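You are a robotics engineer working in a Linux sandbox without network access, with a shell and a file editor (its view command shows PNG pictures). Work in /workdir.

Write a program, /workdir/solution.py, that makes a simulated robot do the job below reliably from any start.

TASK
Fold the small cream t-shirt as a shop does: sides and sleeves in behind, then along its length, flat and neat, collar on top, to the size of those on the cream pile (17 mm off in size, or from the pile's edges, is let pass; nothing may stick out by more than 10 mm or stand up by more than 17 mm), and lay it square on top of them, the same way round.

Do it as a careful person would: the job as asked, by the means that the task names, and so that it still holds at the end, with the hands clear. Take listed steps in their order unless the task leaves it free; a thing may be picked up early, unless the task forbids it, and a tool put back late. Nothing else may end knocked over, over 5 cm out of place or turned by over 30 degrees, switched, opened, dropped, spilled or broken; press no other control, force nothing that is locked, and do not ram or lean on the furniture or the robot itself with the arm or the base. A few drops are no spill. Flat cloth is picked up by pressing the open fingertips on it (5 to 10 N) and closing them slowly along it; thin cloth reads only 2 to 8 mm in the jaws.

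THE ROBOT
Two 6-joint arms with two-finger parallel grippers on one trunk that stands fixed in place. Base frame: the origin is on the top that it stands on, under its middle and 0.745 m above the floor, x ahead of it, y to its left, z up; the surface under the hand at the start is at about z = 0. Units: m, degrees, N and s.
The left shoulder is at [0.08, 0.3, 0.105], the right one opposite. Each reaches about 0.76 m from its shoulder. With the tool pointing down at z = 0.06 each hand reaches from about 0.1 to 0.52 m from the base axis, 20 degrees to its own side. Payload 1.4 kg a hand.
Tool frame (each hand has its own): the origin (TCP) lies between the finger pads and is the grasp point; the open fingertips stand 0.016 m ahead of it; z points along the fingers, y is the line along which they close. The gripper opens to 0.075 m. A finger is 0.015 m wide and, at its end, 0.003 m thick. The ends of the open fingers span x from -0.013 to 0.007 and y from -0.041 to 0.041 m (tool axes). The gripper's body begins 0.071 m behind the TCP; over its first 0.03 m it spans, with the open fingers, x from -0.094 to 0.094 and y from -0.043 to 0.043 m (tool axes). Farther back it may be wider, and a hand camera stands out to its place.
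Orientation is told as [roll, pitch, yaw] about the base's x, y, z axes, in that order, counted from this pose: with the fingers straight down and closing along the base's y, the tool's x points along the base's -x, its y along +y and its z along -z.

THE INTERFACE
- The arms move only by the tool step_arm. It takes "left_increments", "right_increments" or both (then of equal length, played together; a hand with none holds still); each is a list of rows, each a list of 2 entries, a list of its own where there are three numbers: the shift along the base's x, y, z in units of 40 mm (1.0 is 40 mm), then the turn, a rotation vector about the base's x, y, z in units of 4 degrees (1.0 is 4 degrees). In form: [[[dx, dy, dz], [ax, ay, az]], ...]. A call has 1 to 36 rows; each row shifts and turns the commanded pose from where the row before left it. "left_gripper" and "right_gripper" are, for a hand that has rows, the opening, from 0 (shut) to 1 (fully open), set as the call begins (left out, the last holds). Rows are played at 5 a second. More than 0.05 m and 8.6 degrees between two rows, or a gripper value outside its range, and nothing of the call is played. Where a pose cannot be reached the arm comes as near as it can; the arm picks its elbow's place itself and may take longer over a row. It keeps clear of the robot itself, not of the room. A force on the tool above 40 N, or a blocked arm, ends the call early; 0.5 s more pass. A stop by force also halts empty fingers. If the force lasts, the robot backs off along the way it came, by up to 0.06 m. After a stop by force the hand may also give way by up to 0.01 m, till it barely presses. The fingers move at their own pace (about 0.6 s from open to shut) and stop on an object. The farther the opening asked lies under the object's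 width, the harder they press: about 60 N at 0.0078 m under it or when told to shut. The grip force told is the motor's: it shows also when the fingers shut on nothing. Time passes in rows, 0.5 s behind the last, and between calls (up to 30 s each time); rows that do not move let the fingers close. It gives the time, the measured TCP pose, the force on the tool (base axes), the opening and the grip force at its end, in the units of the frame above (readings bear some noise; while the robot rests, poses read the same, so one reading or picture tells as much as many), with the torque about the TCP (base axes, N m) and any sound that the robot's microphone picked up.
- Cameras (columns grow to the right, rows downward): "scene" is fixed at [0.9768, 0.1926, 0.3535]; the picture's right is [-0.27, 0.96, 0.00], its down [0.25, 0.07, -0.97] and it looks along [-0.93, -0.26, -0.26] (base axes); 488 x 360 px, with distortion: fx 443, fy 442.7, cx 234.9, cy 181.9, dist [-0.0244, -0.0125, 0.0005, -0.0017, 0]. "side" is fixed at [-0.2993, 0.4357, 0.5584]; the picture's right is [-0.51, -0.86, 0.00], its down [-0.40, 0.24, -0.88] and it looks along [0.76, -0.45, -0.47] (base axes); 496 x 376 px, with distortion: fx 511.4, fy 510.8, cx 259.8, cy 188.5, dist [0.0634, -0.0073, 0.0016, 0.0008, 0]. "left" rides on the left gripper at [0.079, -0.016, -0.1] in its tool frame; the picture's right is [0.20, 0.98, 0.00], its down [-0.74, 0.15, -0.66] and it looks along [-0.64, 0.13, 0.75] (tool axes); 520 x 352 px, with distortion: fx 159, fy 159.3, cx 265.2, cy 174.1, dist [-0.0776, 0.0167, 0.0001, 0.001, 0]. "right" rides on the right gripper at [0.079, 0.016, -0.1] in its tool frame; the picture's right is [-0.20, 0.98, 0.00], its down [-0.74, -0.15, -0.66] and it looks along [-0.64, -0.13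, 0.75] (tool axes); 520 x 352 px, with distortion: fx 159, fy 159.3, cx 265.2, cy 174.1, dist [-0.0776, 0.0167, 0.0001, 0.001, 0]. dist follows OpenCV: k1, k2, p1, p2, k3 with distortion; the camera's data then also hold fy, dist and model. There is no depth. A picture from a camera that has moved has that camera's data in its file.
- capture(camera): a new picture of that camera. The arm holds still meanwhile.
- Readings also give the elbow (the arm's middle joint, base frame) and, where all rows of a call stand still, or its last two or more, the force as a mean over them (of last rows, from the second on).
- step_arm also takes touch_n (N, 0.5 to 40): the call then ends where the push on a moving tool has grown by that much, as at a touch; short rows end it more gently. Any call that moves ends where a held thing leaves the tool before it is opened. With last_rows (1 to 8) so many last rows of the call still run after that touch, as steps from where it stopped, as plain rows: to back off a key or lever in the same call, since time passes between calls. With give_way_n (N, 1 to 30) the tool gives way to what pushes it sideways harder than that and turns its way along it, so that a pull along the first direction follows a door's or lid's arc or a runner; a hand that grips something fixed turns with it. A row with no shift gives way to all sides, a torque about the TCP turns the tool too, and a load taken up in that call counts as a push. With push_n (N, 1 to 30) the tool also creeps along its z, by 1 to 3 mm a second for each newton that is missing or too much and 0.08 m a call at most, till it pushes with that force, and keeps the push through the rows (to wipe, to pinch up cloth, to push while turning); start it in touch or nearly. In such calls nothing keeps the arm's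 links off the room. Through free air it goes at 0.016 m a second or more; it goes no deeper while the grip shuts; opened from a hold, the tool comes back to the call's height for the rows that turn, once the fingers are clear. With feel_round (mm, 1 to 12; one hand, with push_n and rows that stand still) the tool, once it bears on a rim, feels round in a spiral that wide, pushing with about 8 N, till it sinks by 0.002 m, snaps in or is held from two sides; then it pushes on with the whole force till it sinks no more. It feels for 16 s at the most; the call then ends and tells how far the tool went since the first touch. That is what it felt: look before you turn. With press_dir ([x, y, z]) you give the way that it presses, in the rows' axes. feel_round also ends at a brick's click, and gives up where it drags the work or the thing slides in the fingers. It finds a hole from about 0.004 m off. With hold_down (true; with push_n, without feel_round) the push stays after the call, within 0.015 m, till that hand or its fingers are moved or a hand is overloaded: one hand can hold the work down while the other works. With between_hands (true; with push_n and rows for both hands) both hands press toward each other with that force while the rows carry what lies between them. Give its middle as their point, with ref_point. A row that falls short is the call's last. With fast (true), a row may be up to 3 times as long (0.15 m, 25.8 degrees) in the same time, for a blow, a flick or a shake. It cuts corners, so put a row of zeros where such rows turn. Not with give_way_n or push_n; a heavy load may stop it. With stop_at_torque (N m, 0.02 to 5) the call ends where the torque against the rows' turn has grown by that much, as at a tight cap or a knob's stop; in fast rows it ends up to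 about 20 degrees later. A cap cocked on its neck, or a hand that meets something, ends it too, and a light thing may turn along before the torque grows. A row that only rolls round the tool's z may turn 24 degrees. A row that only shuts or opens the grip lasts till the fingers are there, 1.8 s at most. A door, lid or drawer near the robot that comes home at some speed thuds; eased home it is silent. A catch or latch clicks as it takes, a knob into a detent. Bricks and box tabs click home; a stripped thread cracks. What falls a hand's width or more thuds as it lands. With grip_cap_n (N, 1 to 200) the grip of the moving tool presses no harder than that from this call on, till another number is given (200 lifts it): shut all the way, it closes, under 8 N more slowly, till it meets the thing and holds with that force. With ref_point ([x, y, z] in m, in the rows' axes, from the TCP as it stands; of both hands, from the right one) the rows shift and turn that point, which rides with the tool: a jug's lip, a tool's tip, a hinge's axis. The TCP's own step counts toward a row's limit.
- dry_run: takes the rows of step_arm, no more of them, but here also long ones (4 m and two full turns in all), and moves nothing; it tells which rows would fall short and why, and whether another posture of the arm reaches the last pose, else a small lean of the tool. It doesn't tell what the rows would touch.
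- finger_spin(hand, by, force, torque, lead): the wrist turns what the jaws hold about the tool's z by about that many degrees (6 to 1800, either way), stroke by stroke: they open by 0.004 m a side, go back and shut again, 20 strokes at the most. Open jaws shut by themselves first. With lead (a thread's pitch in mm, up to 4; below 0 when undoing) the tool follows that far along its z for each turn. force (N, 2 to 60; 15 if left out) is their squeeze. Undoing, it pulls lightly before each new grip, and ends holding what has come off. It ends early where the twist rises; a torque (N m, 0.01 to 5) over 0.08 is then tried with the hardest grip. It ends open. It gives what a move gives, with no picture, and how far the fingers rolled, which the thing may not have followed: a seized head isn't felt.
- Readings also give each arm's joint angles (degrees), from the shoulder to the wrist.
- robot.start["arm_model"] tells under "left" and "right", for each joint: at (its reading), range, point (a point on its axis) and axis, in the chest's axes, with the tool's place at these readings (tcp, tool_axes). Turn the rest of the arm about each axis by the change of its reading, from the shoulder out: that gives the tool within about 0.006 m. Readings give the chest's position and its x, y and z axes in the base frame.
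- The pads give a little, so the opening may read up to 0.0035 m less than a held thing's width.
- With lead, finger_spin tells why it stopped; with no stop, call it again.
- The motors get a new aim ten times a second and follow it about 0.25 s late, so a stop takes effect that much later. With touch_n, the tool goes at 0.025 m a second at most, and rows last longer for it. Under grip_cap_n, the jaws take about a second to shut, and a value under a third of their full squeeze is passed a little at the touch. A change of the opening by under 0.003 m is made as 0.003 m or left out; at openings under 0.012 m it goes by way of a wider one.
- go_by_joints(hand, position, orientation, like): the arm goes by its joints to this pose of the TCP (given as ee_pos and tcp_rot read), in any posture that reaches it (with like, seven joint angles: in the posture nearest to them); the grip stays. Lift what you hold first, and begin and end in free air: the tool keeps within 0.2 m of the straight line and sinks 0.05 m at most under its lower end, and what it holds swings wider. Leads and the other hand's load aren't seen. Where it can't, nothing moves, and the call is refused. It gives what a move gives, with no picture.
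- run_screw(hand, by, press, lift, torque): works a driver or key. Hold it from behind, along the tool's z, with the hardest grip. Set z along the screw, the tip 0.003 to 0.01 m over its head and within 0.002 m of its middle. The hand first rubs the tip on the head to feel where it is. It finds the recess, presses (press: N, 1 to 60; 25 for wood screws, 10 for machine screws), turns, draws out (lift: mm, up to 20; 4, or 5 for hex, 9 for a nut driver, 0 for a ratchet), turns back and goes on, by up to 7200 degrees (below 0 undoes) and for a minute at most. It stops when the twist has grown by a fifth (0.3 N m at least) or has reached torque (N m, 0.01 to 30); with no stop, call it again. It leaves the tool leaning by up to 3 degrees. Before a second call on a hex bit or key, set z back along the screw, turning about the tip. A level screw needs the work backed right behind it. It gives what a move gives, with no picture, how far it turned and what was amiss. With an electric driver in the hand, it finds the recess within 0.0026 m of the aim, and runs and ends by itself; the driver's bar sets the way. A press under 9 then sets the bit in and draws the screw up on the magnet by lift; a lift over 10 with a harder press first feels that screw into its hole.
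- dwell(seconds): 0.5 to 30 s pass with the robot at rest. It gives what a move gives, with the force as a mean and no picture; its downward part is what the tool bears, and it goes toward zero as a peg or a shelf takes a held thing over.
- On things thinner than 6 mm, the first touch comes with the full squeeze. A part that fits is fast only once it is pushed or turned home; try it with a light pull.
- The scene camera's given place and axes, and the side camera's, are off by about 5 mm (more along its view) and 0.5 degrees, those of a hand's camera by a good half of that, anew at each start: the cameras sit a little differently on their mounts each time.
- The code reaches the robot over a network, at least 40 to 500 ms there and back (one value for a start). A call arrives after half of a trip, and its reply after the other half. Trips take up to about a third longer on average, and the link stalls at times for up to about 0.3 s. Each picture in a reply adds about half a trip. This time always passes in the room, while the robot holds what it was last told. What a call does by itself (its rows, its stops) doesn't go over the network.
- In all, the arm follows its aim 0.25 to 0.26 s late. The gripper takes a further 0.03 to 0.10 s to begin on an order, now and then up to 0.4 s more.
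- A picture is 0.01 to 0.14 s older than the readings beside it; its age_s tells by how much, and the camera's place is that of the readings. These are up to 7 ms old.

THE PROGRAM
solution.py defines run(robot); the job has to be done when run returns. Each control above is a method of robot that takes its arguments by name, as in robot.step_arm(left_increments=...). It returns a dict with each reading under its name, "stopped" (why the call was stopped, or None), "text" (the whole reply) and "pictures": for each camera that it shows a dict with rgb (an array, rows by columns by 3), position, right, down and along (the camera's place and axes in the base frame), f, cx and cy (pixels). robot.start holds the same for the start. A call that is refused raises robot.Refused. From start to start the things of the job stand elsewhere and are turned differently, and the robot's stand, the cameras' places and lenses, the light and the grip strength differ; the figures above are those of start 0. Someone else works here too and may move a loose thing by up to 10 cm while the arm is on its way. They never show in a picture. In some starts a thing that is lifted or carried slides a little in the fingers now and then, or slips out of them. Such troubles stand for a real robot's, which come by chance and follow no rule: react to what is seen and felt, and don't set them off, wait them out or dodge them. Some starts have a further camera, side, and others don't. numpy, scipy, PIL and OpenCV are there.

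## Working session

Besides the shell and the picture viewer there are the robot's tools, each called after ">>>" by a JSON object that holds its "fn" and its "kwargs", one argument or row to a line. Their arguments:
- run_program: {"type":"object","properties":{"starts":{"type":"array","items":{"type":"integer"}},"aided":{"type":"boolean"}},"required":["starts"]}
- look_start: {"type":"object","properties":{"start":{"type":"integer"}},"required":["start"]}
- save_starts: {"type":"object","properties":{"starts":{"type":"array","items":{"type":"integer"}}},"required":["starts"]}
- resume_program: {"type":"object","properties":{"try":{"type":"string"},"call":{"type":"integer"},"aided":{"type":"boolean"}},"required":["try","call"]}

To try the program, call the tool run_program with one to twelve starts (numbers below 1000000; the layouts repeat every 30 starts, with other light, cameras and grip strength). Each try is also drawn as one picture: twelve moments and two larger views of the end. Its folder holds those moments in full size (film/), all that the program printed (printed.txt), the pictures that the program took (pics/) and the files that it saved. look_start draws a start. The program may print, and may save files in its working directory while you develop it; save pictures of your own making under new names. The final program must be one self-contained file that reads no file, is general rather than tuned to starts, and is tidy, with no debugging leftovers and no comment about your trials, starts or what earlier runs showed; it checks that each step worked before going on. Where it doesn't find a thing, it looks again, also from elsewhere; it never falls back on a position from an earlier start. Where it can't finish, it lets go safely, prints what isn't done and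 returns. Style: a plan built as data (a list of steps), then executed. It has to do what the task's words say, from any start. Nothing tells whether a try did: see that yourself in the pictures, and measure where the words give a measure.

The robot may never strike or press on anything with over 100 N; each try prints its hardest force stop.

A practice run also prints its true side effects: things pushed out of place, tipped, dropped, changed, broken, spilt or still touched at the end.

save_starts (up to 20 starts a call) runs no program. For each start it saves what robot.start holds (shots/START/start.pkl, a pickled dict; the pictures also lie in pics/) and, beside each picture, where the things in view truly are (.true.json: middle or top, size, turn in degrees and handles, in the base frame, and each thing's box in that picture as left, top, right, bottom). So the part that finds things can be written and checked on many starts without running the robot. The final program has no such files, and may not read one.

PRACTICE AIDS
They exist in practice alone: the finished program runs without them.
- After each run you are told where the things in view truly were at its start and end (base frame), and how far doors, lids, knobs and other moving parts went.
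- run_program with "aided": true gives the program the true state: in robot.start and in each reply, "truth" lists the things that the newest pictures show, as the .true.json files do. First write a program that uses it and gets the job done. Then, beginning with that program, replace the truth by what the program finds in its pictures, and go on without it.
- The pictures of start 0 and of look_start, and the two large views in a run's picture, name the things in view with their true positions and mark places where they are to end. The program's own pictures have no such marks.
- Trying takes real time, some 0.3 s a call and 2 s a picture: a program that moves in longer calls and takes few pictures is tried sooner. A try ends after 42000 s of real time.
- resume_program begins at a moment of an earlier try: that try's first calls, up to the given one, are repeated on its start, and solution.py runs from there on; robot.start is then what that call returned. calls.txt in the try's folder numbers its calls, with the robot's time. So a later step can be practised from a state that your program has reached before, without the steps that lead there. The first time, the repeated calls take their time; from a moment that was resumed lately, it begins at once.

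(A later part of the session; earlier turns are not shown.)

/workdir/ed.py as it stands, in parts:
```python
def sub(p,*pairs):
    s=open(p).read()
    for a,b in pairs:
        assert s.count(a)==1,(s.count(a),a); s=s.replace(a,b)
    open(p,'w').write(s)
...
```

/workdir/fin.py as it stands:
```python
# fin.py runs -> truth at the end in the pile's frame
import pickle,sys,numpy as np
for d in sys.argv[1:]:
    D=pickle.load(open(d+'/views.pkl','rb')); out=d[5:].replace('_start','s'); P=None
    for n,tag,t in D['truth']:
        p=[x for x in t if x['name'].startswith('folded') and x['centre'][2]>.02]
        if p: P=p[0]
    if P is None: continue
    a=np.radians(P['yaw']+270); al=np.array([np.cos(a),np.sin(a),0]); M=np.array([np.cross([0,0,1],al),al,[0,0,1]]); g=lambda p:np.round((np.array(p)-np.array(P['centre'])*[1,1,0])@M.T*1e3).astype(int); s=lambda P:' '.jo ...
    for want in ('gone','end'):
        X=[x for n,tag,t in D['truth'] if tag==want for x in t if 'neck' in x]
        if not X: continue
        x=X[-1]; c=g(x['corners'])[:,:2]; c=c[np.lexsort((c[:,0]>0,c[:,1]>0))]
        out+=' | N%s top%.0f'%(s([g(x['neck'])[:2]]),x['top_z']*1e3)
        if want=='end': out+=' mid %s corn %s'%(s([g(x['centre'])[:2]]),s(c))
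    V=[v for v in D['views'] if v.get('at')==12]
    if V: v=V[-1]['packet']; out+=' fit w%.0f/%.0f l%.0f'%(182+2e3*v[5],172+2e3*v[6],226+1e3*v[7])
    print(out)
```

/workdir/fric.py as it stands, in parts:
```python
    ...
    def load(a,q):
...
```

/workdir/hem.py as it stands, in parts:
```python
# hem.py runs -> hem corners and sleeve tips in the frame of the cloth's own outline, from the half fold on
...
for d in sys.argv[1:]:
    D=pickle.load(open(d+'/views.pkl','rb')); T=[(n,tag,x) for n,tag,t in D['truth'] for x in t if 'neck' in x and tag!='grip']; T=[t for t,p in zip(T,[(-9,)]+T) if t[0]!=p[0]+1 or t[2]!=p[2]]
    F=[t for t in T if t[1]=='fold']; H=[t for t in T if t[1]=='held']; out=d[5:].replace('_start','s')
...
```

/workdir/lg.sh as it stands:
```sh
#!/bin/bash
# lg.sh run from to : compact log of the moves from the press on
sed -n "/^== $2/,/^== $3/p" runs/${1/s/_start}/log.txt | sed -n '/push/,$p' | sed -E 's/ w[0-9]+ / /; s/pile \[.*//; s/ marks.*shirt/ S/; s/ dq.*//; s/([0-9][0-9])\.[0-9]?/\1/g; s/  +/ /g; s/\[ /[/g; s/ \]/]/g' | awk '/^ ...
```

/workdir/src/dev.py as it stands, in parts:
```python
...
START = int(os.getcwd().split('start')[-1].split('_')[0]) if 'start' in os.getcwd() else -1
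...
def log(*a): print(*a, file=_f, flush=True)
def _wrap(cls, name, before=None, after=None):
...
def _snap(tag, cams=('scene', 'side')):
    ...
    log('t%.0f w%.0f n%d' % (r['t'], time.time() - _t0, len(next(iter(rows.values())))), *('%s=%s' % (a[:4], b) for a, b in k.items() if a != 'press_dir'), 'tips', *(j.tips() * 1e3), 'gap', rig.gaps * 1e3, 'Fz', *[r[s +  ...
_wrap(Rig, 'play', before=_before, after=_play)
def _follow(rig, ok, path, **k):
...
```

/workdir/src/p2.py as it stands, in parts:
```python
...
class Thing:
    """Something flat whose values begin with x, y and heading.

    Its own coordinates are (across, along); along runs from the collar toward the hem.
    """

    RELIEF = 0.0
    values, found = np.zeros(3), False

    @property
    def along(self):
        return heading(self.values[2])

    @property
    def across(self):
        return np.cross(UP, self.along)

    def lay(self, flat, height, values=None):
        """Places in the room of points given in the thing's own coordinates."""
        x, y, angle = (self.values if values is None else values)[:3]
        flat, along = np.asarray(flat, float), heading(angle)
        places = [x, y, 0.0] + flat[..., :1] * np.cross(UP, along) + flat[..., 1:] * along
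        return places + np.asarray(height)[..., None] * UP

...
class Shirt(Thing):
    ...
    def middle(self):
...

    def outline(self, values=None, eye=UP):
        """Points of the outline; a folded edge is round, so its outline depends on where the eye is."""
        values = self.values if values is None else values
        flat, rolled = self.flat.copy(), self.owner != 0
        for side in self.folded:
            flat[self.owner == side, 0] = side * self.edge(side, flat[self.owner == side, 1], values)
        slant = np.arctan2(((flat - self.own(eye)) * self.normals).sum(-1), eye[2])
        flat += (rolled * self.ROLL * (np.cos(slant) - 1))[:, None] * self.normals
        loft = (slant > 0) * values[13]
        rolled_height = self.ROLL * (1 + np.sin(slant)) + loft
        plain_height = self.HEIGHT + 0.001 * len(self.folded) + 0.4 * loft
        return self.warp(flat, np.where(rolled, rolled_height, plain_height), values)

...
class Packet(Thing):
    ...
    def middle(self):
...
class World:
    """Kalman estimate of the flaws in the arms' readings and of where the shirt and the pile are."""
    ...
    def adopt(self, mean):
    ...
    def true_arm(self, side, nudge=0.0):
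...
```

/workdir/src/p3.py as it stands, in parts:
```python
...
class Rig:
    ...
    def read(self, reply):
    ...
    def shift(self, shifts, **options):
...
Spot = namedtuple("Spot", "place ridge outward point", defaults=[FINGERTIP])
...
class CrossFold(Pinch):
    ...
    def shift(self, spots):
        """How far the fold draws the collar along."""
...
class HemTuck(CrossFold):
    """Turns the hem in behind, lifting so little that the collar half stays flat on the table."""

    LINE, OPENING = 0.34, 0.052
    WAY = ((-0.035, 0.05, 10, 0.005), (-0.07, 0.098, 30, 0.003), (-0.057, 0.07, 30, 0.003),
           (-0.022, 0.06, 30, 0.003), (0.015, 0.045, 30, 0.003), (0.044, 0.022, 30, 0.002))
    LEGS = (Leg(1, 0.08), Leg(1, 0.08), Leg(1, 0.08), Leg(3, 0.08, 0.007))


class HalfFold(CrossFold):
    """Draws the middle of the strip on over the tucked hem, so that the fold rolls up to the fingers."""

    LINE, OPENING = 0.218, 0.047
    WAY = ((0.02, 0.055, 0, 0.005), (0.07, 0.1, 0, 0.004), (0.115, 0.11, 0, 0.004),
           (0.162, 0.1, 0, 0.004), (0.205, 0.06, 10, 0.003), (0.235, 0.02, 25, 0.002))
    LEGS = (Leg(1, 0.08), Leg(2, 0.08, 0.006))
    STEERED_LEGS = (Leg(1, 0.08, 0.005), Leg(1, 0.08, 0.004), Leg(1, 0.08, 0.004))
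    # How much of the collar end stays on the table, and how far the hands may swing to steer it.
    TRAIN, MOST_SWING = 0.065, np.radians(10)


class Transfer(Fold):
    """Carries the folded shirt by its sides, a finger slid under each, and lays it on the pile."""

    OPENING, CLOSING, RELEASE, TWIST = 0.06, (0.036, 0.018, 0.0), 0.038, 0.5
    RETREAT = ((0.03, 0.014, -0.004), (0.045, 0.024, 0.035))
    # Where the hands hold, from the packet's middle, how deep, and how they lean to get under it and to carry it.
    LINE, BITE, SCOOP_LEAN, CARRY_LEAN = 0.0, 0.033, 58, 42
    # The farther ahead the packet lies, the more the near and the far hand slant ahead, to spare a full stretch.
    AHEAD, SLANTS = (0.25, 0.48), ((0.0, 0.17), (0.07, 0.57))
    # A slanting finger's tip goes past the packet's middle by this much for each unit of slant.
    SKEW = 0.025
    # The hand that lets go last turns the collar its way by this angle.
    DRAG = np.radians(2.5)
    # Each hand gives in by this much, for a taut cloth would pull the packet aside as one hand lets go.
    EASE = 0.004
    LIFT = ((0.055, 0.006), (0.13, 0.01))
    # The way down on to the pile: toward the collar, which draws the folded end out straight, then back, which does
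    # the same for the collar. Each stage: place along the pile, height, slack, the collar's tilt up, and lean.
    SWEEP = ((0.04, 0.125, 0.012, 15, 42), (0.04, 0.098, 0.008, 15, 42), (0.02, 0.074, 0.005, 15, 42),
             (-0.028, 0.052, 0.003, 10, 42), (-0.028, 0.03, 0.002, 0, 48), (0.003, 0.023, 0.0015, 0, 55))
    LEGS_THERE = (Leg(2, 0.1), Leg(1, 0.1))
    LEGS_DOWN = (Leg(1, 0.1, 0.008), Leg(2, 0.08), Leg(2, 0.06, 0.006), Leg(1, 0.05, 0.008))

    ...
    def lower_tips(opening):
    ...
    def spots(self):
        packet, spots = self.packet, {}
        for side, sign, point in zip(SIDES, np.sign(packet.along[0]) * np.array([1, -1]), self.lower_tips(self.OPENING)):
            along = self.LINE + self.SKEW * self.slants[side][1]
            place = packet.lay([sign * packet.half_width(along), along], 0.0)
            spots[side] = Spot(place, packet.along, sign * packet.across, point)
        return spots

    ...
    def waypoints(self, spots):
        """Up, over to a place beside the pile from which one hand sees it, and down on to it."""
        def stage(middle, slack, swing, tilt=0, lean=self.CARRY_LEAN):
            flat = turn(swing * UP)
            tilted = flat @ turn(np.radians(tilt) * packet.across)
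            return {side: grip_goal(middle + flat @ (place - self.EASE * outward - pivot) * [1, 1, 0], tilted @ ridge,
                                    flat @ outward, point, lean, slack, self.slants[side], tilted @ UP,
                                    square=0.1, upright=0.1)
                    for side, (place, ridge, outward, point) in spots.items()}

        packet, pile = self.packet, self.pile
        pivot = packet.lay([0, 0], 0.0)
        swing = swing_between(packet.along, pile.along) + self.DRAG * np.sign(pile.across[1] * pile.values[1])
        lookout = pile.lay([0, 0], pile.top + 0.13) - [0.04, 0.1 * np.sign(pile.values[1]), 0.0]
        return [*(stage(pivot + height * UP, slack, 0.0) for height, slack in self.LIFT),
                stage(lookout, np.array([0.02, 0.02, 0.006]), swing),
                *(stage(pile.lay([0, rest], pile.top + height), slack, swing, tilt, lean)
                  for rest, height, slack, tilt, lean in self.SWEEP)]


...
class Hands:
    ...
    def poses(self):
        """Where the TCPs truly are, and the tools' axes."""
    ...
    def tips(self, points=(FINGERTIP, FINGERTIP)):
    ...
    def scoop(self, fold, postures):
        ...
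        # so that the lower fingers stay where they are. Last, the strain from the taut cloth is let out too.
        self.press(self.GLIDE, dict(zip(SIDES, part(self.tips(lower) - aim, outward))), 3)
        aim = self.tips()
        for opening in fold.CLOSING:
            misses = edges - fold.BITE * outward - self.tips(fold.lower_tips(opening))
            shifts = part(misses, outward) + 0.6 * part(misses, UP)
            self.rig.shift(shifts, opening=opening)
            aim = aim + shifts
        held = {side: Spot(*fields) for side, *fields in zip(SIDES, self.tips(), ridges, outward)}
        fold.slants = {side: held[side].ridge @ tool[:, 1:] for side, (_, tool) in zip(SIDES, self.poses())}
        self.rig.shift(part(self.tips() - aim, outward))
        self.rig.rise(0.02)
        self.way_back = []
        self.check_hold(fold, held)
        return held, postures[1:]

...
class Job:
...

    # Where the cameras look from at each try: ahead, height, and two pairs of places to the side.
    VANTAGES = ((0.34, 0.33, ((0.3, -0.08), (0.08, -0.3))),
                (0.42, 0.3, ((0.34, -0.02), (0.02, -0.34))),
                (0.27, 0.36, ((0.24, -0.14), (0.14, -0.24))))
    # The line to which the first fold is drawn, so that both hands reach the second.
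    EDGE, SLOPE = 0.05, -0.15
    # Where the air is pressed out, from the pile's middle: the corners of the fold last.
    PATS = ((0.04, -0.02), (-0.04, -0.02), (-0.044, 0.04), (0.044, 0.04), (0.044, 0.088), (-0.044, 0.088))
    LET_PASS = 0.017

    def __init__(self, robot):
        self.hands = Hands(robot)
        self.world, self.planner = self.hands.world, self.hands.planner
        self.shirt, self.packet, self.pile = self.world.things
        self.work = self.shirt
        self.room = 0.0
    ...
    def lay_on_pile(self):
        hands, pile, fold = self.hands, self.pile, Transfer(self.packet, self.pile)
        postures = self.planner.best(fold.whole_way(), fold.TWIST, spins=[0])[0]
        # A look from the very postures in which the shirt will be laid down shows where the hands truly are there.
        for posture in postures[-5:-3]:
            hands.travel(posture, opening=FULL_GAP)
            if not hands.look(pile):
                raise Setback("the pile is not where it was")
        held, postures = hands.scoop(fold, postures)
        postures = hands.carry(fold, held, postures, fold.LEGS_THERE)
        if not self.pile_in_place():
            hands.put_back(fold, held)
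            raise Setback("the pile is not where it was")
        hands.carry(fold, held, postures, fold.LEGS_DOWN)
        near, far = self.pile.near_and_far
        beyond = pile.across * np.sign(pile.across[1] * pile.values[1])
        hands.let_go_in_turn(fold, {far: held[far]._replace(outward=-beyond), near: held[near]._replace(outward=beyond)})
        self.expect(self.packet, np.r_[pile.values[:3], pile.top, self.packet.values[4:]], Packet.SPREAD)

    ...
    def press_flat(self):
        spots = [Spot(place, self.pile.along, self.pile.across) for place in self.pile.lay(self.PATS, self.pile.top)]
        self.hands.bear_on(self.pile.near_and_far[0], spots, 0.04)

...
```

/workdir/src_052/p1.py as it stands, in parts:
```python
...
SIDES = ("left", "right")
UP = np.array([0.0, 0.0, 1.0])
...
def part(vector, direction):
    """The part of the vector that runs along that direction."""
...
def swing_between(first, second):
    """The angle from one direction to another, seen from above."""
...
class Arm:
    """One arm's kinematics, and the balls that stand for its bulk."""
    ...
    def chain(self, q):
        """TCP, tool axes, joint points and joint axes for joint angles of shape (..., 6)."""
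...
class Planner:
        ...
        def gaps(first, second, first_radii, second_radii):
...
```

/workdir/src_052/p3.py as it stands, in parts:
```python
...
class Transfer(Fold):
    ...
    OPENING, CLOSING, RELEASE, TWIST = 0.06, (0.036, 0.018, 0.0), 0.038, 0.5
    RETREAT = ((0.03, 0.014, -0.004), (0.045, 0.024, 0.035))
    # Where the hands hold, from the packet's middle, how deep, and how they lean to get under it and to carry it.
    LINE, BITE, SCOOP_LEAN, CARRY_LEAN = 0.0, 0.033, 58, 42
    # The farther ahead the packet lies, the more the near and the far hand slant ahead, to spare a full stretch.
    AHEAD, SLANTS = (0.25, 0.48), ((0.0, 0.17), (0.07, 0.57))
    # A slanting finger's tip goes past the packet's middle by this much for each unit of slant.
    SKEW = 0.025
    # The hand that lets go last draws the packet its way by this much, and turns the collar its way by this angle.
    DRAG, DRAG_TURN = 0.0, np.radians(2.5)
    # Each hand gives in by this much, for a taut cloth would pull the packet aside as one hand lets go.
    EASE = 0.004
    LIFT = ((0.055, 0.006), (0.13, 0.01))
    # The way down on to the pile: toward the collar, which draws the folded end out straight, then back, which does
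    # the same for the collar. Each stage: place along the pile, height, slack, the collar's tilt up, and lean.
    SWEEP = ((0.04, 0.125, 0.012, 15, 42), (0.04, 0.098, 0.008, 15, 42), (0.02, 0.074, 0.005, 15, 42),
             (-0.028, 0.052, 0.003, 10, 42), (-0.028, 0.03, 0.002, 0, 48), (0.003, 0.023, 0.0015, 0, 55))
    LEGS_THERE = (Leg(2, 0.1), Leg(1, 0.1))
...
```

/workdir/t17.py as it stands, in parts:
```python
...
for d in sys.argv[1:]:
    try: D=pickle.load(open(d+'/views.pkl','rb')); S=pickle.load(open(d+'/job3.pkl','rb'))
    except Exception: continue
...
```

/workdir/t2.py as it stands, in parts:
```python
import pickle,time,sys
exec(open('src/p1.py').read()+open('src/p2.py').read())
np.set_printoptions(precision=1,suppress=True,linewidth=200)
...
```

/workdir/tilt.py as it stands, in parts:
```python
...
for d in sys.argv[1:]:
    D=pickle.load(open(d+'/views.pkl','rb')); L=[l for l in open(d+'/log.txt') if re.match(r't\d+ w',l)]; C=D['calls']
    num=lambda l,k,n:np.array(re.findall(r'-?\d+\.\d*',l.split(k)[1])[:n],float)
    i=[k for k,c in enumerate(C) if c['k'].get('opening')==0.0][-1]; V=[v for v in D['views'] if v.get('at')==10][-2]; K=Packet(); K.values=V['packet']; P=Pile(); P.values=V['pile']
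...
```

View /workdir/v/t.jpg

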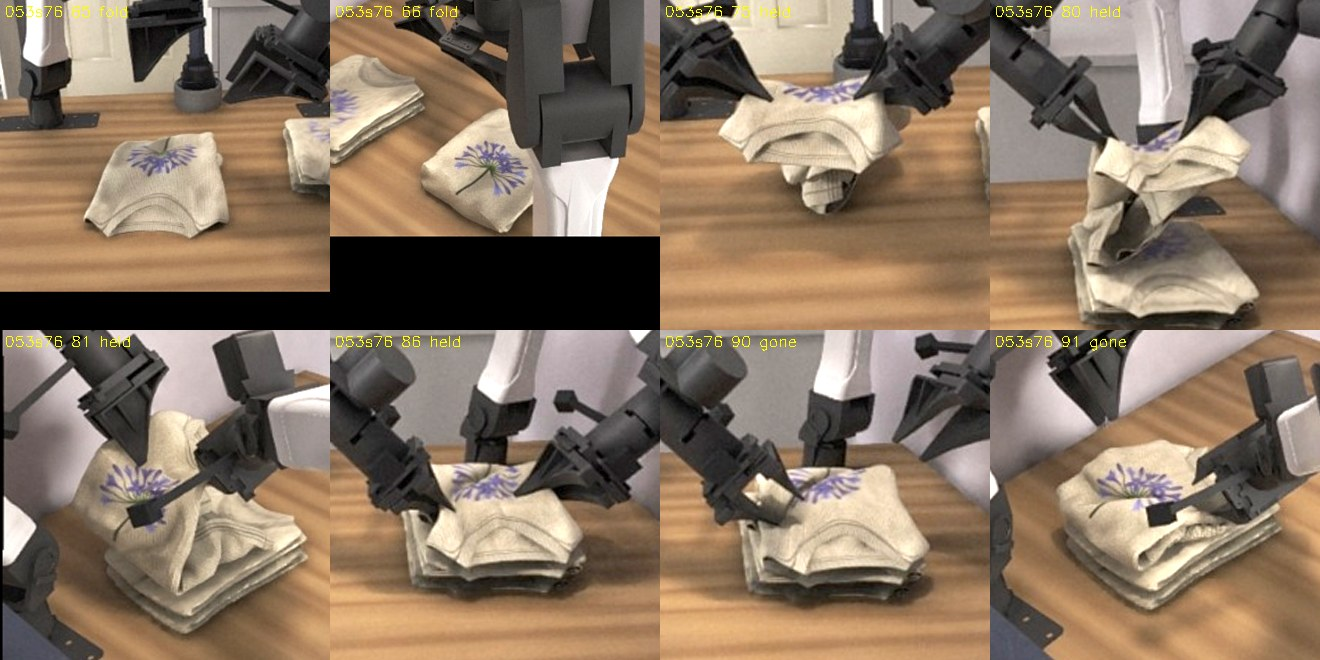

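```bash
cd /workdir && cat > /tmp/e.py <<'EOF'
from ed import *
sub('src/p3.py',
('''    LINE, OPENING = 0.34, 0.052
    WAY = ((-0.035, 0.05, 10, 0.005), (-0.07, 0.098, 30, 0.003), (-0.057, 0.07, 30, 0.003),
           (-0.022, 0.06, 30, 0.003), (0.015, 0.045, 30, 0.003), (0.044, 0.022, 30, 0.002))
''','''    LINE, OPENING = 0.325, 0.052
    WAY = ((-0.041, 0.058, 10, 0.005), (-0.084, 0.113, 30, 0.003), (-0.069, 0.083, 30, 0.003),
           (-0.03, 0.07, 30, 0.003), (0.012, 0.05, 30, 0.003), (0.044, 0.022, 30, 0.002))
'''),
('LINE, OPENING = 0.218, 0.047','LINE, OPENING = 0.223, 0.047'),
('(0.205, 0.06, 10, 0.003), (0.235, 0.02, 25, 0.002)','(0.202, 0.06, 10, 0.003), (0.23, 0.02, 25, 0.002)'),
('LINE, BITE, SCOOP_LEAN, CARRY_LEAN = 0.0,','LINE, BITE, SCOOP_LEAN, CARRY_LEAN = -0.004,'),
("    # A slanting finger's tip goes past the packet's middle by this much for each unit of slant.","    # The fingertip that slants more goes past the other by this much for each unit of slant."),
('''        packet, spots = self.packet, {}
        for side, sign, point in zip(SIDES, np.sign(packet.along[0]) * np.array([1, -1]), self.lower_tips(self.OPENING)):
            along = self.LINE + self.SKEW * self.slants[side][1]
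''','''        packet, spots = self.packet, {}
        signs, slants = np.sign(packet.along[0]) * np.array([1, -1]), np.array([self.slants[side][1] for side in SIDES])
        alongs = self.LINE + self.SKEW * (slants - slants.mean())
        for side, sign, along, point in zip(SIDES, signs, alongs, self.lower_tips(self.OPENING)):
'''),
('''    # The hand that lets go last turns the collar its way by this angle.
    DRAG = np.radians(2.5)''','''    # The hand that lets go last draws the packet its way by this much, and turns the collar its way by this angle.
    DRAG, DRAG_TURN = 0.005, np.radians(2.5)'''),
('''        swing = swing_between(packet.along, pile.along) + self.DRAG * np.sign(pile.across[1] * pile.values[1])
''','''        swing = swing_between(packet.along, pile.along) + pile.outer_side * self.DRAG_TURN
'''),
('pile.lay([0, rest], pile.top + height), slack, swing, tilt, lean)','pile.lay([-pile.outer_side * self.DRAG, rest], pile.top + height), slack, swing, tilt, lean)'),
('beyond = pile.across * np.sign(pile.across[1] * pile.values[1])','beyond = pile.outer_side * pile.across'),
('    EASE = 0.004','    EASE = 0.003'),
('''        held = {side: Spot(*fields) for side, *fields in zip(SIDES, self.tips(), ridges, outward)}
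        fold.slants = {side: held[side].ridge @ tool[:, 1:] for side, (_, tool) in zip(SIDES, self.poses())}
        self.rig.shift(part(self.tips() - aim, outward))
''','''        self.rig.shift(part(self.tips() - aim, outward))
        held = {side: Spot(*fields) for side, *fields in zip(SIDES, self.tips(), ridges, outward)}
        fold.slants = {side: held[side].ridge @ tool[:, 1:] for side, (_, tool) in zip(SIDES, self.poses())}
'''),
('PATS = ((0.04, -0.02), (-0.04, -0.02), (-0.044, 0.04), (0.044, 0.04), (0.044, 0.088), (-0.044, 0.088))','PATS = ((0.047, -0.015), (-0.047, -0.015), (-0.046, 0.04), (0.046, 0.04), (0.043, 0.088), (-0.043, 0.088))'),
('spots, 0.04)','spots, 0.048)'),
)
sub('src/p2.py',('''    def outline(self, values=None, eye=UP):
        return self.lay(self.flat, self.HEIGHT''','''    @property
    def outer_side(self):
        """Which way along across leads away from the robot's middle."""
        return np.sign(self.across[1] * self.values[1])

    def outline(self, values=None, eye=UP):
        return self.lay(self.flat, self.HEIGHT'''))
sub('src/dev.py',("_wrap(Rig, 'play', before","    if START != 'R' and START % 30 == 29 and _step_now[0] == 10 and rig.gaps.min() > .05: _snap('pre', ('scene',))\n_wrap(Rig, 'play', before"))
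EOF
PYTHONPATH=/workdir python /tmp/e.py && ./build.sh && cut -c1-200 sim.py | head -40
```

```text
"""Kinematic stand-in for the robot: runs the Job's planning on the true layouts."""
import sys,pickle,time,numpy as np
from lay import layout
src=''.join(open('/workdir/src/%s.py'%n).read() for n in ('p1','p2','p3')); exec(src,globals())
np.set_printoptions(precision=0,suppress=True,linewidth=220)
class Fake:
    class Refused(Exception): pass
    def __init__(s,n):
        s.start=pickle.load(open(f'/workdir/shots/{n%30}/start.pkl','rb')); s.A=[Arm(s.start,h) for h in SIDES]
        s.q=np.array([a.rest for a in s.A]); s.pose=[list(a.chain(q)[:2]) for a,q in zip(s.A,s.q)]; s.gap=[.075,.075]; s.trace=[]; s.t=0; s.tag=''
        s.real=[p[0] for p in s.pose]; s.start.update(s.reply())
    def reply(s):
        r=dict(t=s.t,stopped=None,text='')
        for k,h in enumerate(SIDES):
            r[h+'_ee_pos']=s.real[k]; r[h+'_tcp_rot']=Rotation.from_matrix(s.pose[k][1]@TOOL_DOWN).as_euler('xyz',degrees=True)
            r[h+'_joint angles']=np.insert(np.degrees(s.q[k]),2,0); r[h+'_finger_gap']=s.gap[k]; r[h+'_contact_force']=[0,0,0]
        return r
    def dry_run(s,**k): return dict(text='every row is in reach')
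    def step_arm(s,**k):
        n=len(k.get('left_increments') or k['right_increments'])
        for i in range(n):
            for j,h in enumerate(SIDES):
                if h+'_increments' in k:
                    d,a=np.array(k[h+'_increments'][i]); s.pose[j]=[s.pose[j][0]+.04*d,turn(np.radians(4)*a)@s.pose[j][1]]
                    low=lambda:(s.pose[j][0]+s.pose[j][1]@FINGERTIP)[2]-abs(s.pose[j][1][2,1])*s.gap[j]/2-.05*('flat' in s.tag)
                    if 'push_n' in k: s.pose[j][0]=s.pose[j][0]-UP*(low()-.002+.0025*k['push_n'])
                    s.real[j]=s.pose[j][0]+UP*max(0,.002-low())
                    s.q[j]=s.A[j].angles_for(s.real[j],s.pose[j][1],s.q[j])
                    if h+'_gripper' in k: s.gap[j]=max(k[h+'_gripper']*.075,s.thick)
            s.trace.append((s.tag,s.q.copy()))
        assert len(s.trace)<2500
        s.t+=n*.2+.8; return s.reply()
    thick=.0033
def truth(n):
    sh,pt,_=layout(n); N=np.array(sh['neck']); c=np.array(sh['own_corners']); v=(c[0]+c[1])/2-N
    return [N[0],N[1],np.arctan2(v[1],v[0])],[*pt['centre'][:2],np.radians(pt['yaw']+270)]
def make(n):
    Rig.TRAIL=np.zeros(6); R=Fake(n); j=Job(R); sh,pl=truth(n); H=j.hands
    j.expect(j.shirt,sh,Shirt.SPREAD[:3]); j.expect(j.pile,pl,Pile.SPREAD[:3]); j.room=.475; j.keep_clear_of_pile()
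    H.touch=lambda h:None; H.rig.view=lambda side:None; H.fit=lambda views,things:np.ones(len(things),bool); j.pile_in_place=lambda:True
```

>>> {"fn": "run_program", "kwargs": {
  "starts": [119,106,120,105,83,65,62,81],
  "aided": true
}}

```text
start 119: the program ran to its end; ended at 233 s after 110 calls; force stops 0; side effects: none; picture: runs/054_start119/film.png
truly, at the start (base frame, m): small cream t-shirt middle [0.317, 0.123, 0.002], its own corners (two of the hem, then the upper outer ends) [[0.563, -0.021, 0.002], [0.532, 0.31, 0.002], [0.18, 0.364, 0.003], [0.226, -0.138, 0.003]], the middle of its top edge [0.115, 0.105, 0.002], 100% lying open; folded cream t-shirt middle [0.471, -0.245, 0.031], turned 66.0 degrees; folded cream t-shirt middle [0.477, -0.243, 0.01], turned 63.0 degrees; paper offcut middle [0.42, 0.58, 0.015], its own corners [[0.477, 0.545, 0.015], [0.482, 0.605, 0.015], [0.363, 0.615, 0.015], [0.358, 0.555, 0.015]], 100% lying open; blank watercolour sheet middle [0.405, 0.73, 0.015], its own corners [[0.495, 0.675, 0.015], [0.489, 0.794, 0.015], [0.315, 0.785, 0.015], [0.321, 0.666, 0.015]], 100% lying open
truly, at the end (base frame, m): small cream t-shirt middle [0.356, 0.012, 0.008], its own corners (two of the hem, then the upper outer ends) [[0.559, 0.025, 0.002], [0.538, 0.046, 0.002], [0.324, 0.196, 0.003], [0.224, 0.046, 0.009]], the middle of its top edge [0.158, 0.001, 0.002], 55% lying open; folded cream t-shirt middle [0.471, -0.245, 0.031], turned 66.0 degrees; folded cream t-shirt middle [0.477, -0.243, 0.01], turned 63.0 degrees
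trouble 3 the cloth did not stay in the fingers
trouble 3 the shirt is not where it was
trouble 3 the shirt is not where it was
trouble 3 the shirt is not where it was
trouble 3 the shirt is not where it was
Stopped: the shirt is not where it was. Not done: fold the other side in behind; check the second side; turn the hem in behind; check the hem; fold the shirt in half along its length; check its size; make room beside it; lay it on the pile; press it flat; check how it lies.

start 106: the program ran to its end; ended at 331 s after 222 calls; force stops 0; side effects: none; picture: runs/054_start106/film.png
truly, at the start (base frame, m): small cream t-shirt middle [0.427, -0.122, 0.002], its own corners (two of the hem, then the upper outer ends) [[0.19, 0.037, 0.002], [0.202, -0.296, 0.002], [0.551, -0.37, 0.003], [0.533, 0.134, 0.003]], the middle of its top edge [0.63, -0.115, 0.002], 100% lying open; folded cream t-shirt middle [0.279, 0.221, 0.031], turned -94.0 degrees; folded cream t-shirt middle [0.277, 0.209, 0.01], turned -97.0 degrees; paper offcut middle [0.28, -0.58, 0.015], its own corners [[0.223, -0.545, 0.015], [0.218, -0.605, 0.015], [0.337, -0.615, 0.015], [0.342, -0.555, 0.015]], 100% lying open; desk fan middle [0.702, -0.595, 0.215], turned -20.0 degrees
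truly, at the end (base frame, m): small cream t-shirt middle [0.26, 0.221, 0.056], its own corners (two of the hem, then the upper outer ends) [[0.326, 0.243, 0.047], [0.277, 0.209, 0.051], [0.311, 0.272, 0.065], [0.324, 0.173, 0.048]], the middle of its top edge [0.376, 0.217, 0.043], 26% lying open; folded cream t-shirt middle [0.279, 0.221, 0.031], turned -94.0 degrees; folded cream t-shirt middle [0.277, 0.209, 0.01], turned -97.0 degrees
The shirt lies folded on the pile.

start 120: the program ran to its end; ended at 381 s after 227 calls; force stops 0; side effects: none; picture: runs/054_start120/film.png
truly, at the start (base frame, m): small cream t-shirt middle [0.342, 0.164, 0.002], its own corners (two of the hem, then the upper outer ends) [[0.579, 0.005, 0.002], [0.567, 0.338, 0.002], [0.22, 0.412, 0.003], [0.236, -0.092, 0.003]], the middle of its top edge [0.139, 0.157, 0.002], 100% lying open; folded cream t-shirt middle [0.495, -0.275, 0.031], turned 85.0 degrees; folded cream t-shirt middle [0.497, -0.262, 0.01], turned 82.0 degrees; paper offcut middle [0.42, 0.58, 0.015], its own corners [[0.477, 0.545, 0.015], [0.482, 0.605, 0.015], [0.363, 0.615, 0.015], [0.358, 0.555, 0.015]], 100% lying open; blank watercolour sheet middle [0.405, 0.73, 0.015], its own corners [[0.495, 0.675, 0.015], [0.489, 0.794, 0.015], [0.315, 0.785, 0.015], [0.321, 0.666, 0.015]], 100% lying open
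truly, at the end (base frame, m): small cream t-shirt middle [0.501, -0.276, 0.057], its own corners (two of the hem, then the upper outer ends) [[0.447, -0.307, 0.043], [0.489, -0.249, 0.051], [0.438, -0.3, 0.053], [0.442, -0.219, 0.045]], the middle of its top edge [0.424, -0.257, 0.043], 24% lying open; folded cream t-shirt middle [0.495, -0.273, 0.031], turned 85.0 degrees; folded cream t-shirt middle [0.497, -0.26, 0.01], turned 83.0 degrees
The shirt lies folded on the pile.

start 105: the program ran to its end; ended at 356 s after 243 calls; force stops 0; side effects: none; picture: runs/054_start105/film.png
truly, at the start (base frame, m): small cream t-shirt middle [0.297, 0.062, 0.002], its own corners (two of the hem, then the upper outer ends) [[0.529, -0.103, 0.002], [0.528, 0.23, 0.002], [0.181, 0.314, 0.003], [0.184, -0.191, 0.003]], the middle of its top edge [0.094, 0.061, 0.002], 100% lying open; folded cream t-shirt middle [0.403, -0.365, 0.031], turned 84.0 degrees; folded cream t-shirt middle [0.406, -0.351, 0.01], turned 81.0 degrees; paper offcut middle [0.37, 0.53, 0.015], its own corners [[0.427, 0.495, 0.015], [0.432, 0.555, 0.015], [0.313, 0.565, 0.015], [0.308, 0.505, 0.015]], 100% lying open; blank watercolour sheet middle [0.355, 0.68, 0.015], its own corners [[0.445, 0.625, 0.015], [0.439, 0.744, 0.015], [0.265, 0.735, 0.015], [0.271, 0.616, 0.015]], 100% lying open
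truly, at the end (base frame, m): small cream t-shirt middle [0.414, -0.375, 0.057], its own corners (two of the hem, then the upper outer ends) [[0.434, -0.384, 0.063], [0.432, -0.335, 0.055], [0.339, -0.413, 0.057], [0.364, -0.305, 0.043]], the middle of its top edge [0.302, -0.351, 0.045], 25% lying open; folded cream t-shirt middle [0.404, -0.364, 0.031], turned 85.0 degrees; folded cream t-shirt middle [0.406, -0.351, 0.01], turned 82.0 degrees
trouble 3 the cloth did not stay in the fingers
The shirt lies folded on the pile.

start 83: the program ran to its end; ended at 320 s after 206 calls; force stops 0; side effects: none; picture: runs/054_start83/film.png
truly, at the start (base frame, m): small cream t-shirt middle [0.391, -0.118, 0.002], its own corners (two of the hem, then the upper outer ends) [[0.18, 0.074, 0.002], [0.142, -0.256, 0.002], [0.476, -0.382, 0.003], [0.534, 0.12, 0.003]], the middle of its top edge [0.593, -0.141, 0.002], 100% lying open; folded cream t-shirt middle [0.27, 0.332, 0.031], turned -82.0 degrees; folded cream t-shirt middle [0.272, 0.329, 0.01], turned -84.0 degrees; paper offcut middle [0.28, -0.58, 0.015], its own corners [[0.223, -0.545, 0.015], [0.218, -0.605, 0.015], [0.337, -0.615, 0.015], [0.342, -0.555, 0.015]], 100% lying open; desk fan middle [0.702, -0.595, 0.215], turned -20.0 degrees
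truly, at the end (base frame, m): small cream t-shirt middle [0.255, 0.33, 0.054], its own corners (two of the hem, then the upper outer ends) [[0.247, 0.347, 0.055], [0.318, 0.32, 0.047], [0.305, 0.387, 0.055], [0.332, 0.291, 0.049]], the middle of its top edge [0.376, 0.349, 0.043], 27% lying open; folded cream t-shirt middle [0.27, 0.332, 0.031], turned -82.0 degrees; folded cream t-shirt middle [0.272, 0.329, 0.01], turned -84.0 degrees
The shirt lies folded on the pile.

start 65: the program ran to its end; ended at 428 s after 231 calls; force stops 0; side effects: none; picture: runs/054_start65/film.png
truly, at the start (base frame, m): small cream t-shirt middle [0.428, -0.133, 0.002], its own corners (two of the hem, then the upper outer ends) [[0.209, 0.049, 0.002], [0.186, -0.283, 0.002], [0.525, -0.393, 0.003], [0.56, 0.11, 0.003]], the middle of its top edge [0.63, -0.148, 0.002], 100% lying open; folded cream t-shirt middle [0.275, 0.284, 0.031], turned -112.0 degrees; folded cream t-shirt middle [0.269, 0.281, 0.01], turned -114.0 degrees; paper offcut middle [0.28, -0.58, 0.015], its own corners [[0.223, -0.545, 0.015], [0.218, -0.605, 0.015], [0.337, -0.615, 0.015], [0.342, -0.555, 0.015]], 100% lying open; desk fan middle [0.702, -0.595, 0.215], turned -20.0 degrees
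truly, at the end (base frame, m): small cream t-shirt middle [0.259, 0.281, 0.057], its own corners (two of the hem, then the upper outer ends) [[0.286, 0.298, 0.043], [0.246, 0.267, 0.073], [0.338, 0.311, 0.048], [0.297, 0.23, 0.046]], the middle of its top edge [0.373, 0.242, 0.043], 27% lying open; folded cream t-shirt middle [0.275, 0.284, 0.031], turned -112.0 degrees; folded cream t-shirt middle [0.269, 0.281, 0.01], turned -114.0 degrees
truly, parts that move: desk fan vanes turns from 0 (shut) to 180 (open) degrees: 0 at the start, 0 to 0 on the way, 0 at the end
The shirt lies folded on the pile.

start 62: the program ran to its end; ended at 286 s after 216 calls; force stops 0; side effects: none; picture: runs/054_start62/film.png
truly, at the start (base frame, m): small cream t-shirt middle [0.301, 0.078, 0.002], its own corners (two of the hem, then the upper outer ends) [[0.54, -0.078, 0.002], [0.524, 0.255, 0.002], [0.174, 0.324, 0.003], [0.198, -0.18, 0.003]], the middle of its top edge [0.098, 0.068, 0.002], 100% lying open; folded cream t-shirt middle [0.336, -0.307, 0.031], turned 69.0 degrees; folded cream t-shirt middle [0.342, -0.303, 0.01], turned 67.0 degrees; paper offcut middle [0.37, 0.53, 0.015], its own corners [[0.427, 0.495, 0.015], [0.432, 0.555, 0.015], [0.313, 0.565, 0.015], [0.308, 0.505, 0.015]], 100% lying open; blank watercolour sheet middle [0.355, 0.68, 0.015], its own corners [[0.445, 0.625, 0.015], [0.439, 0.744, 0.015], [0.265, 0.735, 0.015], [0.271, 0.616, 0.015]], 100% lying open
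truly, at the end (base frame, m): small cream t-shirt middle [0.346, -0.304, 0.056], its own corners (two of the hem, then the upper outer ends) [[0.294, -0.307, 0.048], [0.297, -0.261, 0.046], [0.272, -0.339, 0.056], [0.309, -0.227, 0.044]], the middle of its top edge [0.238, -0.255, 0.043], 26% lying open; folded cream t-shirt middle [0.336, -0.307, 0.031], turned 69.0 degrees; folded cream t-shirt middle [0.342, -0.303, 0.01], turned 67.0 degrees
The shirt lies folded on the pile.

start 81: the program ran to its end; ended at 310 s after 208 calls; force stops 0; side effects: none; picture: runs/054_start81/film.png
truly, at the start (base frame, m): small cream t-shirt middle [0.387, -0.09, 0.002], its own corners (two of the hem, then the upper outer ends) [[0.136, 0.044, 0.002], [0.18, -0.286, 0.002], [0.534, -0.325, 0.003], [0.467, 0.175, 0.003]], the middle of its top edge [0.588, -0.063, 0.002], 100% lying open; folded cream t-shirt middle [0.279, 0.316, 0.031], turned -76.0 degrees; folded cream t-shirt middle [0.281, 0.314, 0.01], turned -79.0 degrees; paper offcut middle [0.23, -0.53, 0.015], its own corners [[0.173, -0.495, 0.015], [0.168, -0.555, 0.015], [0.287, -0.565, 0.015], [0.292, -0.505, 0.015]], 100% lying open; desk fan middle [0.652, -0.545, 0.215], turned -20.0 degrees; desk fan speed dial middle [0.628, -0.611, 0.062], turned to 0.0 degrees (shut 0.0, open 120.0); desk fan vanes middle [0.637, -0.585, 0.28], turned to 0.0 degrees (shut 0.0, open 180.0); blank watercolour sheet middle [0.245, -0.68, 0.015], its own corners [[0.155, -0.625, 0.015], [0.161, -0.744, 0.015], [0.335, -0.735, 0.015], [0.329, -0.616, 0.015]], 100% lying open
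truly, at the end (base frame, m): small cream t-shirt middle [0.256, 0.304, 0.056], its own corners (two of the hem, then the upper outer ends) [[0.302, 0.368, 0.046], [0.299, 0.305, 0.05], [0.304, 0.366, 0.059], [0.32, 0.276, 0.044]], the middle of its top edge [0.376, 0.322, 0.043], 27% lying open; folded cream t-shirt middle [0.279, 0.316, 0.031], turned -76.0 degrees; folded cream t-shirt middle [0.281, 0.314, 0.01], turned -79.0 degrees
truly, parts that move: desk fan speed dial turns from 0 (shut) to 120 (open) degrees: 0 at the start, 0 to 0 on the way, 0 at the end; desk fan vanes turns from 0 (shut) to 180 (open) degrees: 0 at the start, 0 to 0 on the way, 0 at the end
The shirt lies folded on the pile.
```

```bash
cd /workdir; export OMP_NUM_THREADS=1 OPENBLAS_NUM_THREADS=1; python hem.py runs/054_start{106,120,105,83,65,62,81}; python fin.py runs/054_start{106,120,105,83,65,62,81}; for r in 054s119 054s105 053s32; do ./lg.sh $r 3 4 170 | sed '/TROUBLE/q' | grep -v "^ fit"; done
```

```text
054s106 |f -12,208 31,199 |f -24,71 13,78 |f -22,-57 15,-2 |f -23,-57 13,-2 |h -23,-51 13,6 |h -31,-43 5,-1 |e -21,-60 15,-12
054s120 |f -17,202 31,205 |f -25,77 34,71 |f -30,-39 29,-7 |f -33,-39 25,-7 |h -31,-37 26,-2 |h -27,-39 26,-8 |e -35,-48 27,-13
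054s105 |f 5,202 14,195 |f -0,73 34,54 |f -0,73 34,54 |f -6,23 43,76 |h -3,42 42,34 |h -13,38 31,24 |e -11,31 37,21
054s83 |f 1,204 4,195 |f -5,66 26,69 |f -5,66 26,69 |f -15,14 18,-45 |h -10,42 32,-17 |h -22,27 13,-39 |e -18,15 20,-51
054s65 |f -10,206 30,199 |f -41,61 29,66 |f -36,89 31,22 |f -42,93 27,21 |h -50,35 26,41 |h -32,9 14,34 |e -18,-8 24,19
054s62 |f 1,204 6,201 |f -16,70 26,73 |f -16,70 26,73 |f -18,-37 28,-49 |h -21,-24 19,-42 |h -16,-31 29,-40 |e -24,-43 21,-56
054s81 |f -27,214 5,187 |f -83,58 8,84 |f -83,58 8,84 |f -71,-48 11,-29 |h -58,-29 13,-15 |h -59,-44 -2,-29 |e -58,-52 2,-34
054s106 | N-4,-94 top94 | N-3,-97 top84 mid 1,19 corn -99,-70 87,-99 -79,116 83,109 fit w190/168 l226
054s120 | N9,-69 top104 | N10,-72 top83 mid -2,6 corn -86,-94 82,-85 -90,91 78,106 fit w196/167 l221
054s105 | N2,-101 top106 | N4,-103 top87 mid -10,11 corn -85,-99 90,-90 -93,98 71,98 fit w186/164 l226
054s83 | N-2,-103 top98 | N-2,-107 top77 mid 0,15 corn -92,-94 86,-104 -81,112 85,107 fit w189/174 l233
054s65 | N3,-106 top99 | N2,-107 top85 mid 9,14 corn -103,-79 99,-93 -79,76 89,105 fit w193/173 l231
054s62 | N15,-101 top95 | N13,-110 top80 mid 6,8 corn -84,-97 100,-90 -71,104 91,97 fit w193/168 l224
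054s81 | N17,-93 top93 | N18,-96 top81 mid 6,25 corn -80,-83 107,-83 -71,117 97,116 fit w190/175 l226

t86 n8 push=7.0 tips [507 108 5.5] [145 67 0.9] gap [44 44] Fz 7.8 9.0 
t88 n3 push=7.0 tips [513 94 5.6] [145 66 3.3] gap [44 44] Fz 3.7 9.2 
t95 n6 push=7.0 open=0.0 tips [513 92 4.9] [146 57 1.6] gap [4.2 0.] Fz 6.9 7.8 
t97 n5 push=7.0 open=0.045 tips [513 92 4.9] [147 68 4.] gap [4.2 45] Fz 7.5 6.6 
t99 n5 push=10 tips [513 92 4.9] [147 68 3.6] gap [4.2 45] Fz 7.5 10 
t106 n6 push=10 open=0.0 tips [513 92 4.9] [148 57 1.1] gap [4.2 1.5] Fz 7.3 10 
t108 n3 tips [513 92 4.9] [148 57 1.4] gap [4.2 1.5] Fz 7.2 9.9 
t109 n3 tips [512 92 10] [145 45 4.6] gap [3.8 1.1] Fz -0.8 -1.2 
t112 n13 tips [526 -20 128] [168 -117 174] gap [3.8 0.] Fz -0.3 -1.1  miss [-1.4 -4. 1.7] [0.4 -2.7 -5.]
t116 n15 tips [512 89 11] [144 43 4.8] gap [3.8 0.] Fz 0.7 1.3  miss [-0.4 -2.2 0.5] [-0.1 -1.7 0.2]
t118 n3 open=0.028 tips [512 91 7.] [145 44 4.6] gap [28 28] Fz 2.1 0.9 
t120 n7 tips [503 99 78] [139 52 81] gap [27 28] Fz -0.9 -1.5  miss [1.4 0.1 -8.] [2.1 1.8 -2.9]
TROUBLE Setback('the cloth did not stay in the fingers')

t73 n8 push=7.0 tips [491 91 4.7] [124 77 1.8] gap [44 45] Fz 4.0 6.3 
t75 n3 push=7.0 tips [497 73 5.3] [125 76 3.5] gap [44 44] Fz 1.6 6.6 
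t82 n6 push=7.0 open=0.0 tips [498 72 4.6] [123 66 1.8] gap [2.8 0.4] Fz 7.3 8.1 
t84 n5 push=7.0 open=0.045 tips [498 72 4.6] [124 78 3.5] gap [2.8 44] Fz 6.3 7.8 
t85 n5 push=10 tips [498 72 4.6] [124 78 3.4] gap [2.8 44] Fz 6.6 8.5 
t87 n6 push=10 open=0.0 tips [498 72 4.6] [123 66 1.2] gap [2.8 0.] Fz 6.1 10 
t89 n3 tips [498 72 4.6] [123 66 1.5] gap [2.8 0.] Fz 7.3 8.0 
t90 n3 tips [497 72 16] [121 57 4.1] gap [2.8 0.] Fz -0.4 -0.8 
t91 n3 open=0.028 tips [497 72 17] [121 55 5.7] gap [27 28] Fz -0.8 -1.1 
t93 n7 tips [485 80 70] [116 63 79] gap [27 28] Fz -0.9 -0.7  miss [-2.1 0. -25] [1.4 0.5 -5.9]
TROUBLE Setback('the cloth did not stay in the fingers')

t68 n8 push=7.0 tips [493 103 6.2] [128 65 1.1] gap [45 44] Fz 9.5 8.1 
t69 n3 push=7.0 tips [496 90 5.] [129 63 3.1] gap [45 44] Fz 4.1 10 
t76 n6 push=7.0 open=0.0 tips [496 87 4.1] [129 53 1.8] gap [4.3 0.] Fz 8.0 7.4 
t78 n5 push=7.0 open=0.045 tips [496 87 4.2] [130 62 3.1] gap [4.3 44] Fz 9.3 7.3 
t79 n5 push=10 tips [496 87 4.2] [131 63 2.8] gap [4.3 44] Fz 7.5 8.1 
t82 n6 push=10 open=0.0 tips [496 87 4.2] [130 51 1.2] gap [4.3 0.] Fz 7.7 12 
t83 n3 tips [496 87 4.2] [130 51 1.5] gap [4.3 0.] Fz 8.1 8.7 
t84 n3 tips [494 86 7.6] [127 41 7.2] gap [3.2 0.] Fz -0.6 -0.9 
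t86 n3 open=0.028 tips [495 85 7.8] [127 41 7.2] gap [28 28] Fz -0.5 -0.1 
t88 n7 tips [487 93 73] [120 52 88] gap [28 28] Fz -1.3 -1.3  miss [-0.7 0.8 -13] [1.1 3. 2.]
TROUBLE Setback('the cloth did not stay in the fingers')
```

```bash
cd /workdir && export OMP_NUM_THREADS=1 OPENBLAS_NUM_THREADS=1; cat > pin.py <<'EOF'
# pin.py step runs -> for each hand of each first pinch of that step: fingertip heights (outer, inner) at the press, slide, shift on closing, gap, tool axes
import pickle,sys,re,numpy as np
exec(''.join(open('/workdir/src/%s.py'%n).read() for n in ('p1','p2','p3')),globals())
step=int(sys.argv[1])
for d in sys.argv[2:]:
    D=pickle.load(open(d+'/views.pkl','rb')); S=pickle.load(open(d+'/job3.pkl','rb')); W=World([Arm(D['start'],s) for s in SIDES]); W.adopt(S['mean']); A=[W.true_arm(s) for s in SIDES]; C=D['calls']; L=[]; st=0
    for l in open(d+'/log.txt'):
        if l.startswith('=='): st=int(l.split()[1])
        if re.match(r't\d+ w',l): L.append((st,l))
    num=lambda l,k,n:np.array(re.findall(r'-?\d+\.\d*',l.split(k)[1])[:n],float)
    i=[k for k,c in enumerate(C) if L[k][0]==step and c['k'].get('opening')==0.0][0]; p=i-2 if step==3 else i-1; out=d[5:].replace('_start','s'); sh=W.shirt; o=-S['folded'][0]*sh.across
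    T=[num(L[k][1],'tips',6).reshape(2,3) for k in (p,i-1,i)]
    for h in np.argsort(T[0]@sh.along):
        R=[A[h].chain(C[k]['q1'][h])[1] for k in (p,i-1,i)]; y=[r[:,1]*np.sign(r[:,1]@o) for r in R]
        out+=' | %s tilt %s yaw %.0f pitch %.0f slide %.0f+%.0f gap %.1f'%(SIDES[h][0],','.join('%.1f'%np.degrees(v[2]) for v in y),np.degrees(y[0]@sh.along),np.degrees(R[0][:,2]@sh.along),(T[0]-T[1])[h]@o,(T[1]-T[2])[h]@o,num(L[i][1],'gap',2)[h])
    print(out)
EOF
python pin.py 3 runs/054_start{119,105} runs/053_start{32,75,89,90} runs/054_start{120,62} runs/040_start{59,60,80} runs/053_start{34,35,51,53,63}; ls runs/054_start119 | grep -n "fit" | sed -n '21,30p' | tr '\n' ' '; sed -n '/^== 3/,/push/p' runs/054_start119/log.txt | grep fit | tail -1 | cut -c1-80
```

```text
054s119 | r tilt 2.2,5.5,4.0 yaw 0 pitch 11 slide 1+9 gap 0.0 | l tilt -0.8,-1.2,-1.6 yaw 1 pitch 13 slide 14+3 gap 4.2
054s105 | r tilt 3.0,6.7,5.0 yaw 0 pitch 9 slide 2+10 gap 0.4 | l tilt -0.9,-1.9,-2.2 yaw 1 pitch 12 slide 19+1 gap 2.8
053s32 | r tilt 1.5,4.7,2.9 yaw -0 pitch 11 slide 2+11 gap 0.0 | l tilt -0.8,-0.8,-0.8 yaw 1 pitch 10 slide 13+3 gap 4.3
053s75 | r tilt 1.1,4.6,2.9 yaw 0 pitch 10 slide 1+8 gap 4.3 | l tilt -1.0,-1.6,-1.8 yaw 1 pitch 10 slide 18+1 gap 4.0
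053s89 | r tilt 2.3,5.6,4.1 yaw 0 pitch 10 slide 1+9 gap 1.8 | l tilt -0.5,-0.6,-0.9 yaw 1 pitch 12 slide 15+3 gap 3.7
053s90 | r tilt 1.9,4.7,3.8 yaw 1 pitch 11 slide 1+7 gap 4.3 | l tilt -1.6,-2.1,-2.2 yaw 1 pitch 21 slide 18+1 gap 3.3
054s120 | r tilt 0.3,3.5,2.2 yaw 1 pitch 10 slide 2+8 gap 0.0 | l tilt -0.5,-1.0,-1.5 yaw 1 pitch 16 slide 12+4 gap 4.0
054s62 | r tilt 1.5,4.9,2.9 yaw -0 pitch 10 slide 1+11 gap 0.0 | l tilt -0.8,-0.8,-1.1 yaw 1 pitch 10 slide 12+3 gap 3.0
040s59 | r tilt 2.3,5.8,4.6 yaw 0 pitch 10 slide 1+8 gap 0.6 | l tilt -0.4,-0.5,-0.9 yaw 1 pitch 13 slide 15+3 gap 2.9
040s60 | r tilt 1.9,4.6,3.8 yaw 1 pitch 11 slide 1+7 gap 2.6 | l tilt -0.3,-0.9,-1.2 yaw 2 pitch 19 slide 18+3 gap 3.5
040s80 | r tilt 1.4,4.4,2.8 yaw 0 pitch 11 slide 1+8 gap 4.3 | l tilt -0.3,-0.5,-0.7 yaw 1 pitch 9 slide 16+2 gap 3.6
053s34 | r tilt 0.4,0.1,-0.3 yaw 1 pitch -18 slide 13+4 gap 3.2 | l tilt 0.0,2.7,1.4 yaw 0 pitch 1 slide 2+6 gap 3.5
053s35 | r tilt -0.8,-0.7,-1.6 yaw 0 pitch -28 slide 11+5 gap 4.2 | l tilt 0.1,2.6,1.5 yaw -2 pitch -7 slide 4+8 gap 3.8
053s51 | r tilt 0.1,-0.1,-0.6 yaw 1 pitch -19 slide 10+4 gap 2.5 | l tilt -0.3,3.0,1.1 yaw 1 pitch -4 slide 1+11 gap 3.5
053s53 | r tilt 0.2,0.0,-0.3 yaw 0 pitch -20 slide 13+4 gap 3.0 | l tilt 0.6,3.0,2.0 yaw 1 pitch 1 slide 2+7 gap 3.3
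053s63 | r tilt -0.2,-0.5,-0.8 yaw 1 pitch -22 slide 17+3 gap 2.7 | l tilt 0.9,3.6,2.5 yaw -0 pitch -3 slide 2+6 gap 3.4
30:s023_fit_left.jpg 31:s024_fit_right.jpg 32:s025_fit_left.jpg 33:s026_fit_right.jpg 34:s027_fit_left.jpg 35:s028_fit_right.jpg 36:s029_fit_left.jpg 37:s030_fit_right.jpg 38:s031_fit_left.jpg 39:s032_fit_right.jpg    fit58 r [21.3] tip own [90.7 36.2] z53.9 marks 0 shirt [130.8 -17.8   5.1] [ 
```

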